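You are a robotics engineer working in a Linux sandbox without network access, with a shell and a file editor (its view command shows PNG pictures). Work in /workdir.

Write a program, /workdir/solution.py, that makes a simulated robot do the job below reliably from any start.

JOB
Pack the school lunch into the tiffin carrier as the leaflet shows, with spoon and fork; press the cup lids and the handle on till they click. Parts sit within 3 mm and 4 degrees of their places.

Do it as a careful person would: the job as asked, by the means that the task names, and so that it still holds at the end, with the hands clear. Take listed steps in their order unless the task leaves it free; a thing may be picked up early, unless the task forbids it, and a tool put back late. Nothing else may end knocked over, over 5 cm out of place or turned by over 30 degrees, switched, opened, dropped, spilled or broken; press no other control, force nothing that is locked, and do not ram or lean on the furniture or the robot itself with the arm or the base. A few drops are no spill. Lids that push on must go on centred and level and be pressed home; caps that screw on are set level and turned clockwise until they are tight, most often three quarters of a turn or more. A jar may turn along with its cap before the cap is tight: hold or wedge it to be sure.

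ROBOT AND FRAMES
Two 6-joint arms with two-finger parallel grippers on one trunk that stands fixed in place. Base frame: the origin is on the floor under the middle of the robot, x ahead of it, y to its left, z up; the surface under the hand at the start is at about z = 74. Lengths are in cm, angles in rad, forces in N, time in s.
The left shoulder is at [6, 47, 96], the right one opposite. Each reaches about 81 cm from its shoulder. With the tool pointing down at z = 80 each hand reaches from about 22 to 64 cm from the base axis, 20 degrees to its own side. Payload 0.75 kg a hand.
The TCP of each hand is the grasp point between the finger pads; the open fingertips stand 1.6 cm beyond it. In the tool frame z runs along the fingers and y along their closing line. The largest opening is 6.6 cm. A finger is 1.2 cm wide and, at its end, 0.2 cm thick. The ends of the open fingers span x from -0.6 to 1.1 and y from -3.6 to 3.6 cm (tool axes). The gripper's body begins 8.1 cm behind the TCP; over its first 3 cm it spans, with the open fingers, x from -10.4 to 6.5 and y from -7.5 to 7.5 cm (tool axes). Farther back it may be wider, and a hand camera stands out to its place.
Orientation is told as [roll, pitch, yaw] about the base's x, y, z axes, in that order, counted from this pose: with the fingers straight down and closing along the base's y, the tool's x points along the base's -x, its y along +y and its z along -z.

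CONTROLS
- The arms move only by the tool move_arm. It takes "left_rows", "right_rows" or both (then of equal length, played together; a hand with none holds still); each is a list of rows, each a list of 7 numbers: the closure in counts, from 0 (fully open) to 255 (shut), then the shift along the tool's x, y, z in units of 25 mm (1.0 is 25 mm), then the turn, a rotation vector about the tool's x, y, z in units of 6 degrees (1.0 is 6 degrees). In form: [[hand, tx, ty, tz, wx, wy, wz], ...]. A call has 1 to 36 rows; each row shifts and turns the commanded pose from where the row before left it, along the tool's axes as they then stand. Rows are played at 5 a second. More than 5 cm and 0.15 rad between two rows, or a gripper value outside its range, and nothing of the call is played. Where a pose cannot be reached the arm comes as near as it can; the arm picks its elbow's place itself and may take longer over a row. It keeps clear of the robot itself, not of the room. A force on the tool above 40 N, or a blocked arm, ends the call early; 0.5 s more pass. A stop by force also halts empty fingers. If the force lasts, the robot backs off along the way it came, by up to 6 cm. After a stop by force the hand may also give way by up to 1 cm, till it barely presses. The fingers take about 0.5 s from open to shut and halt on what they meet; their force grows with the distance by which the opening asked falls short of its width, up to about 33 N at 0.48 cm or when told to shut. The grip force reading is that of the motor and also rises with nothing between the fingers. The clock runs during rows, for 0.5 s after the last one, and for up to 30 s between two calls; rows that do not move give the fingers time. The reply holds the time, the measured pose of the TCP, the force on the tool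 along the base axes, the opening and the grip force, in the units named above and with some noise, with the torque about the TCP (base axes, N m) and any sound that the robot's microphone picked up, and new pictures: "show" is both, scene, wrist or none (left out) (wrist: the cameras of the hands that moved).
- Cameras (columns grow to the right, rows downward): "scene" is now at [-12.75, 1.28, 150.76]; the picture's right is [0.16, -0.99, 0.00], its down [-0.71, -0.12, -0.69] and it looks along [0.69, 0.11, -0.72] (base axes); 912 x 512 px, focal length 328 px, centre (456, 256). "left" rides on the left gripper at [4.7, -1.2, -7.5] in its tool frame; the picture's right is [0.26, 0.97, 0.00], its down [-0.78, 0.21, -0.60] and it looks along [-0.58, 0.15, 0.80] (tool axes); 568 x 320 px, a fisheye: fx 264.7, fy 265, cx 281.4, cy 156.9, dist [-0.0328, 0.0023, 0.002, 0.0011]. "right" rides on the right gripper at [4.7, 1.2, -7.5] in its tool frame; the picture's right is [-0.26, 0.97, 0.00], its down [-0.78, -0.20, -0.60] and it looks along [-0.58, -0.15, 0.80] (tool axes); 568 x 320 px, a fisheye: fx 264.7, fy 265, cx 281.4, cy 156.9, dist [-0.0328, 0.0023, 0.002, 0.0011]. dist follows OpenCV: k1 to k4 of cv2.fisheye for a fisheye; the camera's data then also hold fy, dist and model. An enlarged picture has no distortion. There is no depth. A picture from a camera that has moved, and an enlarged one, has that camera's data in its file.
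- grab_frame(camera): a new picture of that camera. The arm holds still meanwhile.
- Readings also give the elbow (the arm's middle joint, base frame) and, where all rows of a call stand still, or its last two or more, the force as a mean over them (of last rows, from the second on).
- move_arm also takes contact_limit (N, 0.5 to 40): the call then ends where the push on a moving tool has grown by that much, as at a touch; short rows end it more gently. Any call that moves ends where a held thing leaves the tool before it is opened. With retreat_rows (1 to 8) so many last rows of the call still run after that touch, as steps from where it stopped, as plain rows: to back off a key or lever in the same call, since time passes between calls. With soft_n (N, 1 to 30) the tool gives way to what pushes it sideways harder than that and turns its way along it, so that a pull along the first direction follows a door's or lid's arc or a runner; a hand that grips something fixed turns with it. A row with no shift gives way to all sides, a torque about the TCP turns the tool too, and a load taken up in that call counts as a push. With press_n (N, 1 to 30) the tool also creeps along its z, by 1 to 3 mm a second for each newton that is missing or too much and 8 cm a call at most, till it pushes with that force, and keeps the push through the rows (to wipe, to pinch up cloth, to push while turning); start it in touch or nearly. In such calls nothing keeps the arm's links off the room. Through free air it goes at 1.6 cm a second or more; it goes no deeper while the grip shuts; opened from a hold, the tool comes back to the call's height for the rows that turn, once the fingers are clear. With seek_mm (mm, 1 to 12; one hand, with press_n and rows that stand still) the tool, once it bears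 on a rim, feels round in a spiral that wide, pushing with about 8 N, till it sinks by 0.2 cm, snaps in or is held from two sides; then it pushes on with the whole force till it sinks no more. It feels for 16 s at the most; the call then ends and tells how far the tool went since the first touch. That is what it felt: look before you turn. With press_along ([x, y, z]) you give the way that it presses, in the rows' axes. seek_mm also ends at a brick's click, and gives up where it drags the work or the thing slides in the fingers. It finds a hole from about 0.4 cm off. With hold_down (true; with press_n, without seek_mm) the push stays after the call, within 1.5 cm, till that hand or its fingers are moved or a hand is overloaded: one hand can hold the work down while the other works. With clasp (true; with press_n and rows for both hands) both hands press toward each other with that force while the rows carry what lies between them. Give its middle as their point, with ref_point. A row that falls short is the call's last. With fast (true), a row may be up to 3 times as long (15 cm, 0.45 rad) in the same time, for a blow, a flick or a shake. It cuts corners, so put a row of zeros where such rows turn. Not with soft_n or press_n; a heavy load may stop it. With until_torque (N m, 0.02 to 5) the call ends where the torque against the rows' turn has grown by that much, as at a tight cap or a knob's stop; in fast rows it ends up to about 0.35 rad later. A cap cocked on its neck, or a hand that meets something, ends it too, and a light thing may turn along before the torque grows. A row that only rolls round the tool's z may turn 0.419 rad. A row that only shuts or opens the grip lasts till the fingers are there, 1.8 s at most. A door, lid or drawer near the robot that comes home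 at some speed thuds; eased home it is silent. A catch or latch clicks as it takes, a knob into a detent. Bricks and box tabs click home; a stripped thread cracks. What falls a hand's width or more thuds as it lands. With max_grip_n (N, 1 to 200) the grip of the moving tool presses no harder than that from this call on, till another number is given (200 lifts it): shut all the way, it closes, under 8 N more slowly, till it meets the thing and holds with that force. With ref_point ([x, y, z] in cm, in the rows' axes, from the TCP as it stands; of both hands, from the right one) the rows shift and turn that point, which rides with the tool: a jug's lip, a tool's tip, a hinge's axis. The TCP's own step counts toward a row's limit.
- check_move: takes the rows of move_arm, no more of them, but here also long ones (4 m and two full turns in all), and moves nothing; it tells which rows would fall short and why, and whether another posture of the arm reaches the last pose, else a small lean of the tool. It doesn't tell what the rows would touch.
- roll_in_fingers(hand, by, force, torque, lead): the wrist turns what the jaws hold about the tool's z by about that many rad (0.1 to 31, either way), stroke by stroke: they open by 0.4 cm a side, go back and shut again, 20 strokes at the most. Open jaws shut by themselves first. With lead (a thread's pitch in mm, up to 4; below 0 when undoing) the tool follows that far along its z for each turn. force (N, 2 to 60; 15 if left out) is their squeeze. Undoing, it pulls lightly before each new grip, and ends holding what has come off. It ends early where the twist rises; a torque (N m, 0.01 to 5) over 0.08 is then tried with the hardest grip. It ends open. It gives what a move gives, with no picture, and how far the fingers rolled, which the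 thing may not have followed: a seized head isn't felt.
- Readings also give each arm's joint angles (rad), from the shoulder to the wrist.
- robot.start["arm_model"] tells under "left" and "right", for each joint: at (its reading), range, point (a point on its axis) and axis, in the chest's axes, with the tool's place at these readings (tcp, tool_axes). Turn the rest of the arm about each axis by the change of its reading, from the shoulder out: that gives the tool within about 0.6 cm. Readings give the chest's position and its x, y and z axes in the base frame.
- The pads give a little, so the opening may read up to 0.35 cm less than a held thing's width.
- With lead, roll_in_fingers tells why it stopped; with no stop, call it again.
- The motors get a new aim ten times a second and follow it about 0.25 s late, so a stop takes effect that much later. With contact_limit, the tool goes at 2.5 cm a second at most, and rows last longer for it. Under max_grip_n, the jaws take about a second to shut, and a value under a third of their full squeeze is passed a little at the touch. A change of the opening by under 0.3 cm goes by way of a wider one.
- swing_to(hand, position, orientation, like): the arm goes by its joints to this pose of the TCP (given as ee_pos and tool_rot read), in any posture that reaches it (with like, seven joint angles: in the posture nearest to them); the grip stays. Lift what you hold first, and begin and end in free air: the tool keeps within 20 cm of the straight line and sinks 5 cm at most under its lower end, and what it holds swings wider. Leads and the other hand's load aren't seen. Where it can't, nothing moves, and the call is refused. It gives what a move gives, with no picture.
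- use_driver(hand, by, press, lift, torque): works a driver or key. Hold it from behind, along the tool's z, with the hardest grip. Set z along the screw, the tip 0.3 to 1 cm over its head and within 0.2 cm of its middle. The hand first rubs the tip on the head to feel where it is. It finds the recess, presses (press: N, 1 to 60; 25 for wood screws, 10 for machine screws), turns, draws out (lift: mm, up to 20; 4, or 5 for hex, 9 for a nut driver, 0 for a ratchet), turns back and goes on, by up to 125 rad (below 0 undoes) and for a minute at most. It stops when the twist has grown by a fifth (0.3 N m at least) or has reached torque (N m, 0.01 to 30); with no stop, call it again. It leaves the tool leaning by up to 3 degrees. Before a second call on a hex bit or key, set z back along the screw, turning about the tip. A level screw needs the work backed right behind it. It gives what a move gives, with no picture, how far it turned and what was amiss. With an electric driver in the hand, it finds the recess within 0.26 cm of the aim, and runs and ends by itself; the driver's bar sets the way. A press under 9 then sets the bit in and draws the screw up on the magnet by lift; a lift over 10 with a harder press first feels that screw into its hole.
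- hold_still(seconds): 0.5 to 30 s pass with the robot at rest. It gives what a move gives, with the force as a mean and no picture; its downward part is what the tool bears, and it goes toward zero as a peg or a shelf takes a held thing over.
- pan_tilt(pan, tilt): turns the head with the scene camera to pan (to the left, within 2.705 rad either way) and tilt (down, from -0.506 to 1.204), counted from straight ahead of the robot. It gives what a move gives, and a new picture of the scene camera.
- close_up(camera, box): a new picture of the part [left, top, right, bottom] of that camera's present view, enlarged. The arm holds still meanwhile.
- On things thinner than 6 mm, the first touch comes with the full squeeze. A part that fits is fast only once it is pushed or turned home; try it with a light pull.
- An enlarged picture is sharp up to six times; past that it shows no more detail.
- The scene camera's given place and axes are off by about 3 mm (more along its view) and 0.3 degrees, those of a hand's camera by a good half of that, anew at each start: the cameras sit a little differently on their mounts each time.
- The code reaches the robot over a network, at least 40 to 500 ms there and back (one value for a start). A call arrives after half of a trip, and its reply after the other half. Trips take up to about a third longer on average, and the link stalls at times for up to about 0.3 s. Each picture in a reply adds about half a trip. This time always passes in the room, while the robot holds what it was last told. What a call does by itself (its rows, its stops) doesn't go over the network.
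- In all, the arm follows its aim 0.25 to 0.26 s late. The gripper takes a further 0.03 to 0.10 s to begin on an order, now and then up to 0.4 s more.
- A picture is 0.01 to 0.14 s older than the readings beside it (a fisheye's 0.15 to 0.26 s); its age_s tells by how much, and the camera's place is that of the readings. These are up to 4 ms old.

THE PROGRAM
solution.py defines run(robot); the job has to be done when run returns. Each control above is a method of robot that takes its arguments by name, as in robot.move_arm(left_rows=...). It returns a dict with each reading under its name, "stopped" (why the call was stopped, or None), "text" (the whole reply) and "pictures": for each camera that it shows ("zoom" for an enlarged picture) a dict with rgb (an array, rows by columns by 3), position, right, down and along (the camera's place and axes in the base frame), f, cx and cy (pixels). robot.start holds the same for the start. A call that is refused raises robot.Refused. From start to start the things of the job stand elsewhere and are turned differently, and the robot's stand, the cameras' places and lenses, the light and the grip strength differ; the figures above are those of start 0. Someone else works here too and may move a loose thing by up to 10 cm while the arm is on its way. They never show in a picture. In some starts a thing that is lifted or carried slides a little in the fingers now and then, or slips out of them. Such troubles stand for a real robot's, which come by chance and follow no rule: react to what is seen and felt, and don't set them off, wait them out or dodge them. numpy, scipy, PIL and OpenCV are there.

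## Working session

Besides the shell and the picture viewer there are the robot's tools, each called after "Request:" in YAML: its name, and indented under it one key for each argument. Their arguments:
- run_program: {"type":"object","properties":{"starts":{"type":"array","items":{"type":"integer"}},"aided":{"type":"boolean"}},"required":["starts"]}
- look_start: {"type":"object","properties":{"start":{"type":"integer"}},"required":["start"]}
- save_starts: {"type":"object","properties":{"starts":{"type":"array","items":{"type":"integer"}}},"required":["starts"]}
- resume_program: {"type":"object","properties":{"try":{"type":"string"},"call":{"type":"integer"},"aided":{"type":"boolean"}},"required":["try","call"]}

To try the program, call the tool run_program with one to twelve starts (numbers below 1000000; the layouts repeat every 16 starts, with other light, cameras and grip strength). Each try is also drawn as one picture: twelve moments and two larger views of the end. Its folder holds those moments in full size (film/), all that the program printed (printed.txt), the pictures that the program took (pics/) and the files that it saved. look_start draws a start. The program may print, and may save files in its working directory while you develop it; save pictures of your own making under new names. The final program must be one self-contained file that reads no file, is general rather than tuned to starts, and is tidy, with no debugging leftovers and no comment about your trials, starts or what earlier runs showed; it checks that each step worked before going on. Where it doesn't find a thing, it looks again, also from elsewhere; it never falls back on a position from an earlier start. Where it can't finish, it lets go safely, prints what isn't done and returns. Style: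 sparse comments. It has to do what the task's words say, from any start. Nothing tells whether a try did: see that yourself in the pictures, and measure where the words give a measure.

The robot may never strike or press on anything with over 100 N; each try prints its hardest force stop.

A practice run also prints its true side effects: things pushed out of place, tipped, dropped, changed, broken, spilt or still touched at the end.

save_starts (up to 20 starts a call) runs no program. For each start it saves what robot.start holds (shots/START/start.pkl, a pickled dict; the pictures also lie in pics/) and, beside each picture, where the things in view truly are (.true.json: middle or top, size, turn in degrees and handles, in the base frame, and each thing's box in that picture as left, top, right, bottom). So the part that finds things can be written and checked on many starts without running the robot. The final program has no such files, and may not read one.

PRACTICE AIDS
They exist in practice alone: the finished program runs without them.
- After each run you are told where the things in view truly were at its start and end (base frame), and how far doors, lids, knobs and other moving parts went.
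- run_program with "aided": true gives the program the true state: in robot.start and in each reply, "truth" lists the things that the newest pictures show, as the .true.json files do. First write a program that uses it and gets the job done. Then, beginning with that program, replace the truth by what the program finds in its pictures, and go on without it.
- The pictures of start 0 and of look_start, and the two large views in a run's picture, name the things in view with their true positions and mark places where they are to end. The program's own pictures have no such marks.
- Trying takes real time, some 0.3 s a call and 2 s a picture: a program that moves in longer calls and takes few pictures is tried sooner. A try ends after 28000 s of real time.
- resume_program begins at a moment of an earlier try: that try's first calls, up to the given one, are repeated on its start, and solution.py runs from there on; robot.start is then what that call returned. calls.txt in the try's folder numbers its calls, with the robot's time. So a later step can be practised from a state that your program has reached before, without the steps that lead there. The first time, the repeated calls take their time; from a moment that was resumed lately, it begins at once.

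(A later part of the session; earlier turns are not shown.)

```bash
cd /workdir; ls; wc -l src/*.py dev/*.py; cat src/a_geom.py src/b_shapes.py
```

```text
build.py
dev
mont.py
pics
runs
shots
solution.py
src
start0
   103 src/a_geom.py
   253 src/b_shapes.py
   265 src/c_arm.py
   270 src/d_vision.py
   141 src/e_find.py
   151 src/f_world.py
   251 src/g_plan.py
   212 src/h_job.py
    17 dev/exp1.py
   105 dev/harness.py
    50 dev/hull.py
    20 dev/jl.py
    58 dev/lib.py
    25 dev/meas.py
    84 dev/probe_base.py
    17 dev/rec.py
    15 dev/s1.py
    12 dev/s2.py
    18 dev/t1.py
    17 dev/t10.py
    53 dev/t11.py
     6 dev/t12.py
    33 dev/t13.py
    17 dev/t14.py
     8 dev/t15.py
    14 dev/t16.py
    18 dev/t17.py
    15 dev/t18.py
    27 dev/t19.py
    14 dev/t2.py
     6 dev/t20.py
    26 dev/t21.py
    12 dev/t22.py
     8 dev/t23.py
    11 dev/t24.py
    11 dev/t25.py
    26 dev/t26.py
     9 dev/t27.py
     6 dev/t28.py
     8 dev/t29.py
    58 dev/t3.py
    34 dev/t30.py
    12 dev/t31.py
     6 dev/t32.py
    41 dev/t4.py
    20 dev/t5.py
    16 dev/t6.py
    13 dev/t7.py
    21 dev/t8.py
     8 dev/t9.py
    22 dev/util.py
    53 dev/vis0.py
  2716 total
"""Packs the tiffin carrier as its leaflet shows. Lengths are in cm, angles in rad; poses are 4 x 4 matrices."""
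import functools
import itertools
from typing import NamedTuple

import cv2
import numpy as np
from scipy.ndimage import binary_erosion
from scipy.optimize import least_squares
from scipy.spatial import ConvexHull, cKDTree
from scipy.spatial.transform import Rotation

TABLE = 74.0
DOWN = np.diag([-1.0, 1.0, -1.0, 1.0])
UP = np.array([0.0, 0.0, 1.0])


class Trouble(Exception):
    """A step that did not work and may be tried again."""


class Stopped(Trouble):
    """A move that the robot ended early."""


class GiveUp(Exception):
    """A step that cannot be done."""


def shift(x=0.0, y=0.0, z=0.0):
    T = np.eye(4)
    T[:3, 3] = x, y, z
    return T


def turn(axis, angle):
    T = np.eye(4)
    i, j = (axis + 1) % 3, (axis + 2) % 3
    T[i, i] = T[j, j] = np.cos(angle)
    T[j, i] = np.sin(angle)
    T[i, j] = -T[j, i]
    return T


def twist(x):
    """The pose for a shift and a rotation vector."""
    T = shift(*x[:3])
    T[:3, :3] = cv2.Rodrigues(np.array(x[3:6], float))[0]
    return T


def untwist(T):
    return np.r_[T[:3, 3], Rotation.from_matrix(T[:3, :3]).as_rotvec()]


def inv(T):
    out = np.eye(4)
    out[:3, :3] = T[:3, :3].T
    out[:3, 3] = -T[:3, :3].T @ T[:3, 3]
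    return out


def apply(T, points):
    return np.asarray(points, float) @ T[:3, :3].T + T[:3, 3]


def flat(x, y, z=TABLE, yaw=0.0):
    return shift(x, y, z) @ turn(2, yaw)


def yaw_of(T):
    return np.arctan2(T[1, 0], T[0, 0])


def lean_of(T):
    return np.arccos(np.clip(T[2, 2], -1, 1))


def level(T):
    return flat(*T[:3, 3], yaw_of(T))


def wrap(angle, period=2 * np.pi):
    return (angle + period / 2) % period - period / 2


def unit(v):
    return v / (np.linalg.norm(v, axis=-1, keepdims=True) + 1e-12)


def apart(A, B):
    return np.linalg.norm(A[:2, 3] - B[:2, 3])


def first(items):
    return items[0]


def between(A, B, step=1.0, angle=0.08):
    """Poses on the straight way from A (left out) to B."""
    x = untwist(inv(A) @ B)
    n = int(max(np.linalg.norm(x[:3]) / step, np.linalg.norm(x[3:]) / angle)) + 1
    return [A @ twist(x * i / n) for i in range(1, n + 1)]


# ---------------------------------------------------------------- shapes

TIP = 1.6
FULL_GAP = 6.6
POST = 6.25
POCKET = 7.6
CAP_SEAT = 2.45
# How a thing's inside differs from its outside in Lab colour; zeros stand for any difference.
ANY, DARK, RED = (0, 0, 0), (-1, 0, 0), (0, 1, 0)
TEAL, BROWN, YELLOW = (0, -1.2, -0.6), (-0.2, 1.4, 0.2), (0, 0, 1)


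def box(x0, x1, y0, y1, z0, z1):
    return np.array(list(itertools.product((x0, x1), (y0, y1), (z0, z1))), float)


def ring(r, z, n=16, wide=None):
    a = (np.arange(n) + 0.5) * 2 * np.pi / n
    return np.column_stack([r * np.cos(a), (wide or r) * np.sin(a), np.full(n, float(z))])


def segment(a, b, step):
    n = max(2, int(np.linalg.norm(np.subtract(b, a)) / step))
    return np.linspace(a, b, 2 * n + 1)[1::2]


class Solid:
    """Convex pieces, each given by its corners."""

    def __init__(self, pieces):
        faces = [np.unique(ConvexHull(piece).equations.round(4), axis=0) for piece in pieces]
        most = max(map(len, faces))
        self.planes = np.array([np.resize(f, (most, 4)) for f in faces], np.float32)
        self.corners = np.vstack(pieces)

    def heights(self, points):
        return self.planes[..., :3] @ np.asarray(points, np.float32).T + self.planes[..., 3:]

    def distance(self, points):
        return self.heights(points).max(1).min(0)

    def hides(self, points, eye, grown):
        a, b = self.heights([eye]) - grown, self.heights(points) - grown
        cross = a / np.where(np.abs(a - b) < 1e-6, 1e-6, a - b)
        enter = np.where(a > 0, np.where(b < 0, cross, 2), 0).max(1)
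        leave = np.where((a <= 0) & (b > 0), cross, 1).min(1)
        return (enter < leave).any(0)


class Shape:
    """A part: convex pieces, dots on its surface, and the edges and round skins that show in pictures."""

    def __init__(self, radius, height, turns, weight=0.3, floor=0.0):
        self.radius, self.height, self.turns, self.weight, self.floor = radius, height, turns, weight, floor
        self.pieces = []
        self.dots = np.zeros((0, 3))
        self.edges = np.zeros((0, 12))
        self.skins = np.zeros((0, 9))

    def fill(self, corners, dots):
        self.pieces.append(corners)
        self.dots = np.vstack([self.dots, dots])

    def edge(self, points, along, out, tone):
        self.edges = np.vstack([self.edges, np.hstack(np.broadcast_arrays(points, unit(along), out, tone))])

    def skin(self, points, normals, tone):
        self.skins = np.vstack([self.skins, np.hstack(np.broadcast_arrays(points, unit(normals), tone))])

    def circle(self, r, z, tone=ANY, wide=None):
        points = ring(r, z, int(24 + 10 * r), wide)
        self.edge(points, np.roll(points, -1, 0) - np.roll(points, 1, 0), points * [1, 1, 0], tone)

    def line(self, *corners, step=0.4):
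        for a, b in zip(corners, corners[1:]):
            self.edge(segment(a, b, step), np.subtract(b, a), UP, ANY)

    def oblong(self, x0, x1, y0, y1, z, step=0.25):
        self.line((x0, y0, z), (x1, y0, z), (x1, y1, z), (x0, y1, z), (x0, y0, z), step=step)

    def block(self, *bounds, marked=(), step=0.5):
        corners = box(*bounds)
        pairs = [(a, b) for a, b in itertools.combinations(corners, 2) if (a != b).sum() == 1]
        self.fill(corners, np.vstack([corners] + [segment(a, b, 0.6) for a, b in pairs]))
        for a, b in pairs:
            if np.argmax(a != b) in marked:
                self.line(a, b, step=step)

    def drum(self, r, z0, z1, tone=None, at=np.eye(4)):
        levels = np.linspace(z0, z1, int((z1 - z0) / 1.2) + 2)
        dots = [ring(r, z, int(8 + r * (18 if z == z1 else 7))) for z in levels] + [ring(r / 2, z1, 12)]
        self.fill(apply(at, np.vstack([ring(r, z0), ring(r, z1)])), apply(at, np.vstack(dots)))
        if tone:
            points = np.vstack([ring(r, z, 90) for z in segment(z0 + 0.15, z1 - 0.15, 0.35)])
            self.skin(apply(at, points), points * [1, 1, 0] @ at[:3, :3].T, tone)

    def ball(self, size, z, tone):
        def sphere(n):
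            height, angle = np.linspace(-1, 1, 2 * n + 1)[1::2], np.arange(n) * 2.39996
            across = np.sqrt(1 - height ** 2)
            return np.column_stack([across * np.cos(angle), across * np.sin(angle), height])
        self.fill(sphere(20) * size + UP * z, sphere(90) * size + UP * z)
        self.skin(sphere(1500) * size + UP * z, sphere(1500) / size, tone)

    def wall(self, r, z0, z1):
        self.drum(r, z0, z1)
        self.pieces.pop()
        self.dots = self.dots[:-12]
        rim = ring(r, 0)
        for pair in zip(rim, np.roll(rim, 1, 0)):
            self.pieces.append(np.array([p * k + UP * z for p in pair for k in (0.972, 1) for z in (z0, z1)]))

    def finish(self):
        self.solid = Solid(self.pieces)
        self.corners = self.solid.corners[ConvexHull(self.solid.corners).vertices]
        self.hull = Solid([self.corners])
        return self


def tin_shape(turns, floor):
    tin = Shape(5.85, 5.6, turns, 1.3 * floor, floor)
    tin.wall(5.85, 0.6, 5.6)
    tin.drum(5.6, 0, floor)
    tin.circle(5.85, 5.6)
    tin.circle(5.7, 5.6)
    tin.circle(5.85, 0.6)
    return tin


def cup_shape():
    cup = Shape(2.2, 3.1, 0)
    cup.wall(2.2, 0, 3.1)
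    cup.drum(2.1, 0, 2.6)
    cup.circle(2.2, 3.1)
    cup.circle(2.08, 3.1)
    return cup


def cap_shape(z):
    cap = Shape(2.5, z + 1.3, 0)
    cap.drum(2.5, z, z + 1.3, TEAL)
    cap.circle(2.5, z, TEAL)
    cap.circle(2.48, z + 1.25, TEAL)
    return cap


def cutlery_shape():
    piece = Shape(1.4, 13.0, 2)
    piece.block(-0.125, 0.125, -0.55, 0.55, 0, 8.8, marked=(2,), step=0.3)
    return piece


def make_shapes():
    frame = Shape(8.2, 19.7, 2)
    frame.wall(5.85, 0, 0.9)
    frame.circle(5.85, 0.9)
    frame.circle(5.55, 0.9)
    for side in (-1, 1):
        u, p = side * POST, side * POCKET
        frame.block(u - 0.15, u + 0.15, -0.9, 0.9, 0, 18.2, marked=(2,), step=0.8)
        frame.block(u - 0.15, u + 0.15, -0.475, 0.475, 18.2, 19.7, marked=(2,), step=0.25)
        frame.block(p - 0.55, p + 0.55, -0.95, 0.95, 8.3, 13.5, marked=(2,), step=0.6)
        frame.oblong(p - 0.55, p + 0.55, -0.95, 0.95, 13.5)
        frame.oblong(p - 0.25, p + 0.25, -0.69, 0.69, 13.5)

    divided = tin_shape(4, 0.8)
    divided.block(-5.6, 5.6, -0.06, 0.06, 0.8, 2.6)
    divided.block(-0.06, 0.06, -5.6, 5.6, 0.8, 2.6)
    for side in (-0.06, 0.06):
        divided.line((-5.5, side, 2.6), (5.5, side, 2.6))
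        divided.line((side, -5.5, 2.6), (side, 5.5, 2.6))

    lid = Shape(5.85, 2.8, 0, 0.8)
    lid.drum(5.85, 0, 0.8)
    lid.drum(3.0, 0.8, 1.3)
    lid.drum(1.3, 1.3, 2.8)
    lid.circle(5.85, 0.7)
    lid.circle(1.28, 2.8)

    egg = Shape(2.55, 1.9, 2)
    egg.fill(np.vstack([ring(2.55, 1.9, 12, 2.05), ring(1.3, 0.2, 12, 1.05)]),
             np.vstack([ring(2.55, 1.9, 50, 2.05), ring(2.1, 0.9, 20, 1.7), ring(1.2, 1.9, 8)]))
    egg.circle(2.55, 1.9, wide=2.05)
    egg.circle(1.27, 1.92, YELLOW)

    fritter = Shape(1.75, 2.9, 0)
    fritter.ball(np.array([1.75, 1.75, 1.45]), 1.45, BROWN)

    closed = cap_shape(CAP_SEAT)
    closed.drum(2.2, 0, CAP_SEAT)

    handle = Shape(7.0, 4.8, 2)
    handle.block(-6.9, 6.9, -1.3, 1.3, 0, 0.4)
    handle.oblong(-6.9, 6.9, -1.3, 1.3, 0.4, step=0.35)
    handle.drum(0.8, -3.3, 3.3, DARK, shift(z=4.0) @ turn(1, np.pi / 2))
    for side in (-1, 1):
        handle.oblong(side * POST - 0.275, side * POST + 0.275, -0.64, 0.64, 0.4, step=0.15)
        handle.block(side * 4.4 - 0.25, side * 4.4 + 0.25, -0.25, 0.25, 0.4, 4.1)

    spoon = cutlery_shape()
    spoon.ball(np.array([0.25, 1.4, 2.1]), 10.9, ANY)

    fork = cutlery_shape()
    fork.block(-0.125, 0.125, -1.1, 1.1, 9.6, 13.0, marked=(2,), step=0.3)

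    stand = Shape(6.0, 3.6, 2)
    stand.block(-2.35, 2.35, -5.5, 5.5, 0, 3.6, marked=(0, 1))

    tray = Shape(12.0, 0.9, 2)
    for side in (-1, 1):
        tray.block(-9.8, 9.8, side * 6.7 - 0.25, side * 6.7 + 0.25, 0, 0.8)
        tray.block(side * 10.5 - 0.25, side * 10.5 + 0.25, -6.0, 6.0, 0, 0.8)
        tray.line((-8.5, side * 6.97, 0.7), (8.5, side * 6.97, 0.7))
        tray.line((side * 10.8, -4.8, 0.7), (side * 10.8, 4.8, 0.7))

    shapes = {"frame": frame, "noodle tin": tin_shape(0, 2.8), "plain tin": tin_shape(0, 0.8), "divided tin": divided,
              "lid": lid, "egg": egg, "fritter": fritter, "stew cup": cup_shape(), "sauce cup": cup_shape(),
              "cup lid": cap_shape(0), "closed cup": closed, "handle": handle, "spoon": spoon, "fork": fork, "stand": stand, "tray": tray}
    return {kind: shape.finish() for kind, shape in shapes.items()}


SHAPES = make_shapes()


@functools.lru_cache(None)
def hand_solid(sign, gap, pieces=None):
    """The two fingers, then the gripper's body, cameras and wrist, in the tool frame."""
    finger = np.vstack([box(-0.35, 0.9, 0, 0.2, TIP, TIP), box(-2.5, 2.55, 0.35, 2.7, -3.7, -3.7),
                        box(-3.0, 3.0, 0.45, 2.8, -5.1, -5.1), box(-2.2, 2.2, 0.45, 2.8, -7.4, -7.4)]) + [0, gap / 2, 0]
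    depth_camera = np.vstack([box(-11.2, -7.0, -2.4, 2.4, -9.4, -9.4), box(-11.3, -5.8, -2.4, 2.4, -11.5, -11.5),
                              box(-10.5, -5.8, -2.4, 2.4, -13.4, -13.4)])
    rail = np.vstack([box(-2.2, 2.2, -7.5, 7.5, -10.2, -7.4), box(-3.7, 3.2, -2.5, 2.5, -10.2, -7.9)])
    return Solid([finger, finger * [1, -1, 1], rail,
                  box(3.0, 6.5, sign * 1.2 - 1, sign * 1.2 + 1, -9.3, -7.0), depth_camera,
                  box(-7.0, 2.0, -2.3, 2.3, -13.6, -10.0), box(-3.0, 3.0, -2.8, 2.8, -22.0, -13.6)][:pieces])


LIMB = Solid([box(-3, 3, -3, 3, -31, 2)])
LIMB_DOTS = np.vstack([ring(4, z, 8) for z in range(-30, 3, 3)])


class Thing:
    def __init__(self, kind, pose):
        self.kind, self.pose = kind, pose
        self.shape = SHAPES[kind]
        self.packed = self.lost = False
        self.was = None
        self.score = 1.0

    def dots(self):
        return apply(self.pose, self.shape.dots)
```

```bash
cd /workdir; cat src/c_arm.py
```

```text
# ---------------------------------------------------------------- arms

DEAD_BAND = np.array([4.0, 12.5, 6.5, 1.5, 1.5, 5.0]) * 1e-3
GIVE = np.array([6.0, 2.05, 2.3, 10.0, 9.3, 10.0]) * 1e-5
STICK = np.array([1.3, 2.0, 3.0, 1.0, 1.0, 1.5]) * 1e-3


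class Link:
    """The robot, with its newest readings and the sounds heard."""

    def __init__(self, robot):
        self.robot = robot
        self.now = robot.start
        self.heard = ""

    def call(self, name, **arguments):
        try:
            reply = getattr(self.robot, name)(**arguments)
        except self.robot.Refused as why:
            raise Trouble(f"{name} was refused: {why}")
        if "left_ee_pos" in reply:
            self.now = reply
        self.heard += " ".join(line for line in reply["text"].lower().splitlines() if "sound" in line or "click" in line)
        return reply


class Arm:
    # The likely size of an arm's errors: joint zeros, base shift and tilt, camera shift and turn.
    spread = np.r_[0.04, 0.02, 0.02, 0.07, 0.07, 0.07, 1.2, 1.2, 0.6, 0.004, 0.004, 1e-5, [0.17] * 3, [0.003] * 3]

    def __init__(self, link, side):
        self.link, self.side = link, side
        self.sign = 1 if side == "right" else -1
        model = link.now["arm_model"][side]
        points = np.array(model["point"])
        self.shoulder = points[1] + link.now["chest position"]
        self.upper = np.linalg.norm(points[3] - points[1])
        self.fore = np.linalg.norm(points[5] - points[3])
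        self.hand = np.linalg.norm(model["tcp"] - points[5])
        reach = points[3] - points[1]
        self.crook = np.arccos(reach[2] / self.upper) - model["at"][1]
        self.limits = np.delete(model["range"], 2, 0)
        self.mount = inv(self.read_pose()) @ camera_pose(link.now["pictures"][side])
        self.errors = np.zeros(len(self.spread))
        self.nudge = np.eye(4)
        self.gain = None
        self.aim = self.read_pose()
        self.aim_known = False
        self.slack = np.zeros(6)
        self.bias = np.array([0, -0.0025, 0.001, 0, 0, 0])
        self.band = DEAD_BAND.copy()
        self.goal = self.read_joints()
        self.closure = 0
        self.load = None
        self.grip = None
        self.hold = None
        self.way_out = []
        self.push = 0.0
        self.push_point = (0, 0, TIP)

    def reading(self, name):
        return self.link.now[f"{self.side}_{name}"]

    @property
    def gap(self):
        return self.reading("finger_gap")

    def read_pose(self):
        T = shift(*self.reading("ee_pos"))
        T[:3, :3] = Rotation.from_euler("xyz", self.reading("tool_rot")).as_matrix()
        return T @ DOWN

    def read_joints(self):
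        q = np.delete(self.reading("joint angles"), 2)
        fine = self.solve(self.read_pose())
        return fine if fine is not None and np.abs(fine - q).max() < 0.02 else q

    def chain(self, q):
        """Elbow, wrist and tool frames for these joint angles."""
        s = self.sign
        elbow = shift(*self.shoulder) @ turn(2, s * q[0]) @ turn(1, q[1] + self.crook) @ shift(z=self.upper)
        wrist = elbow @ turn(1, q[2] - self.crook) @ shift(z=self.fore) @ turn(2, s * q[3])
        return elbow, wrist, wrist @ turn(1, q[4]) @ turn(2, s * q[5]) @ shift(z=self.hand)

    def solve(self, T):
        w = T[:3, 3] - T[:3, 2] * self.hand - self.shoulder
        cos = (w @ w - self.upper ** 2 - self.fore ** 2) / (2 * self.upper * self.fore)
        if abs(cos) >= 1:
            return None
        bend, waist = np.arccos(cos), np.arctan2(w[1], w[0])
        rise = np.arctan2(np.hypot(w[0], w[1]), w[2]) - np.arctan2(self.fore * np.sin(bend), self.upper + self.fore * cos)
        M = (turn(2, waist) @ turn(1, rise + bend)).T @ T
        return np.array([self.sign * waist, rise - self.crook, bend + self.crook, self.sign * np.arctan2(M[1, 2], M[0, 2]),
                         np.arccos(np.clip(M[2, 2], -1, 1)), self.sign * np.arctan2(M[2, 1], -M[2, 0])])

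    def base(self, errors):
        return self.nudge @ shift(*self.shoulder) @ twist(errors[6:12]) @ shift(*-self.shoulder)

    def pose(self, q=None, errors=None):
        """Where the tool truly is."""
        q = self.read_joints() if q is None else q
        errors = self.errors if errors is None else errors
        return self.base(errors) @ self.chain(q + errors[:6])[2]

    def eye(self, errors=None):
        return self.mount @ twist((self.errors if errors is None else errors)[12:])

    def camera(self, q, errors):
        return self.pose(q, errors) @ self.eye(errors)

    def solid(self, gap=None, pieces=None):
        return hand_solid(self.sign, round(self.gap if gap is None else gap, 1), pieces)

    def body(self):
        """The solids that make up the arm, and their poses."""
        q = self.read_joints()
        elbow, wrist, _ = (self.base(self.errors) @ T for T in self.chain(q + self.errors[:6]))
        return [(LIMB, elbow), (LIMB, wrist), (self.solid(), self.pose(q))]

    def joints(self, T, bend=0.3):
        """Joint readings that put the tool truly at T; None if that is out of easy reach."""
        q = self.solve(inv(self.base(self.errors)) @ T)
        if q is None:
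            return None
        q = q - self.errors[:6]
        inside = (q > self.limits[:, 0] + 0.08).all() and (q < self.limits[:, 1] - 0.08).all()
        return q if inside and q[2] - self.crook > bend and 0.2 < q[4] < 2.05 and abs(q[3]) < 1.9 else None

    def levers(self, q, point=(0, 0, 0)):
        """How each joint moves and turns a point of the tool (6 x 6), and the arm's frames."""
        elbow, wrist, tool = frames = self.chain(q)
        pitch = wrist[:3, 1]
        axes = np.array([UP * self.sign, elbow[:3, 1], elbow[:3, 1], wrist[:3, 2] * self.sign, pitch, tool[:3, 2] * self.sign])
        arms = apply(tool, point) - [self.shoulder, self.shoulder, elbow[:3, 3], *[wrist[:3, 3]] * 3]
        return np.vstack([np.cross(axes, arms).T, axes.T]), frames

    def sag(self, q):
        """How far the joints give way under the arm's weight, its load and the push that it is to give."""
        moves, (elbow, wrist, _) = self.levers(q, (-0.7, 0, -10))
        upper, fore = np.hypot(*(elbow[:2, 3] - self.shoulder[:2])), np.hypot(*(wrist[:2, 3] - elbow[:2, 3]))
        torque = -9.8 * moves[2] + [0, 12.7 * upper * np.sign(q[1] + self.crook) + 4.8 * fore, 4.8 * fore, 0, 0, 0]
        if self.load:
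            torque -= self.load.shape.weight * self.levers(q, self.grip[:3, 3])[0][2]
        if self.push:
            torque += self.push * self.levers(q, self.push_point)[0][2]
        return GIVE * torque

    def rows(self, poses, closure):
        rows = []
        for T in poses:
            x = untwist(inv(self.aim) @ T)
            rows.append([closure, *map(float, x[:3] / 2.5), *map(float, x[3:] / np.radians(6))])
            self.aim = T
        return rows

    def send(self, poses, rest=1, **options):
        rows = self.rows(poses, self.closure) + [[self.closure] + [0.0] * 6] * rest
        for i in range(0, len(rows), 36):
            reply = self.link.call("move_arm", **{f"{self.side}_rows": rows[i:i + 36]}, **options)
            if reply["stopped"]:
                self.forget_aim()
                raise Stopped(f"the {self.side} arm was stopped: {reply['stopped']}")

    def forget_aim(self):
        self.goal = self.read_joints()
        self.slack[:] = 0
        self.aim = self.chain(self.goal - self.sag(self.goal))[2]
        self.aim_known = False

    def command(self, q):
        """The pose to ask for so that the joints come to rest at q, in spite of sag and friction."""
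        self.slack = np.clip(self.slack + (q - self.goal) / 0.001, -1, 1)
        self.goal = q
        return self.chain(q - self.sag(q) + self.bias + self.slack * self.band)[2]

    def learn(self, driven):
        """Updates sag and friction from where the joints that were driven through free air came to rest."""
        short = np.clip(self.goal - self.read_joints(), -0.008, 0.008) * driven * (np.abs(self.slack) > 0.9)
        self.bias += short * [0.1, 0.4, 0.3, 0.03, 0.05, 0.03]
        self.band = np.clip(self.band + short * self.slack * [0.15, 0.15, 0.15, 0.03, 0.03, 0.05], DEAD_BAND / 2, DEAD_BAND * 2)

    def follow(self, path, speed=3.0, free=True):
        """Plays a path of joint angles, at about `speed` cm a row, with an easy start and end."""
        self.goal = self.read_joints()
        path = np.array([self.goal, *path])
        tools = [self.chain(q)[2] for q in path]
        steps = np.array([untwist(inv(A) @ B) for A, B in zip(tools, tools[1:])])
        cost = np.max([np.linalg.norm(steps[:, :3], axis=1) / speed,
                       np.linalg.norm(steps[:, 3:], axis=1) / np.minimum(0.11, 0.05 * speed),
                       np.abs(np.diff(path, axis=0)).max(1) / 0.15], axis=0)
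        along = np.r_[0, np.cumsum(cost + 1e-6)]
        n = int(along[-1] + (1.5 if along[-1] > 1 else 0)) + 1
        pace = np.minimum(np.minimum(np.arange(n), np.arange(n)[::-1]) * 0.45 + 0.4, 1)
        marks = np.cumsum(pace) / pace.sum() * along[-1]
        knots = np.column_stack([np.interp(marks, along, column) for column in path.T])
        self.send([self.command(q) for q in knots], rest=2)
        if free:
            self.learn(np.abs(path[-1] - path[0]) > 0.004)

    def line(self, T, start=None):
        start = self.pose() if start is None else start
        path = [self.joints(P, 0.15) for P in between(start, T)]
        if any(q is None for q in path) or np.abs(np.diff([self.joints(start, 0.1), *path], axis=0)).max() > 0.6:
            raise Trouble("a straight move is out of reach")
        return path

    def move(self, T, speed=1.5, free=True):
        self.follow(self.line(T), speed, free)

    def miss(self, T, point=(0, 0, 0)):
        now = self.pose()
        return np.r_[apply(T, point) - apply(now, point), untwist(T @ inv(now))[3:]]

    def settle(self, T, point=(0, 0, 0), close=0.09, height=0.15, lean=0.02, yaw=0.02, tries=6):
        """Corrects by the readings till the tool's `point` is where T has it; joints that stick are moved only at need."""
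        room = np.array([close, close, height, lean, lean, yaw])
        for attempt in range(tries + 1):
            miss = self.miss(T, point) / room
            if max(np.hypot(*miss[:2]), *np.abs(miss[2:])) < 1:
                return True
            if attempt == tries:
                return False
            q = self.read_joints()
            moves = self.levers(q + self.errors[:6], point)[0] / room[:, None]
            choices = []
            for used in itertools.product((False, True), repeat=6):
                part = moves * used
                step = np.linalg.solve(part.T @ part + np.eye(6), part.T @ miss)
                cost = np.sum((miss - part @ step) ** 2) + np.sum((part * STICK) ** 2)
                choices.append((cost + (0 if any(used) else 1e9), used, step))
            _, used, step = min(choices, key=lambda choice: choice[0])
            self.slack, self.goal = np.where(used, np.sign(step), self.slack / 2), q + step
            self.send([self.command(self.goal)])
            self.learn(used)

    def anchor(self):
        """In free air: gives the arm a known aim again."""
        if not self.aim_known:
            self.swing(self.goal)

    def swing(self, q):
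        self.goal = q
        self.slack[:] = 0
        self.aim = self.chain(q - self.sag(q))[2]
        rpy = Rotation.from_matrix((self.aim @ DOWN)[:3, :3]).as_euler("xyz")
        self.link.call("swing_to", hand=self.side, position=self.aim[:3, 3].tolist(), orientation=rpy.tolist(),
                       like=np.insert(q, 2, 0).tolist())
        self.aim_known = True

    def open(self, gap=FULL_GAP):
        self.closure = int(np.clip(round(255 * (1 - gap / FULL_GAP)), 0, 255))
        self.send([], rest=2)

    def shut(self, force):
        self.closure = 255
        self.send([], rest=4, max_grip_n=force)


def camera_pose(picture):
    u, _, v = np.linalg.svd(np.column_stack([picture[k] for k in ("right", "down", "along")]))
    T = shift(*picture["position"])
    T[:3, :3] = u @ v
    return T
```

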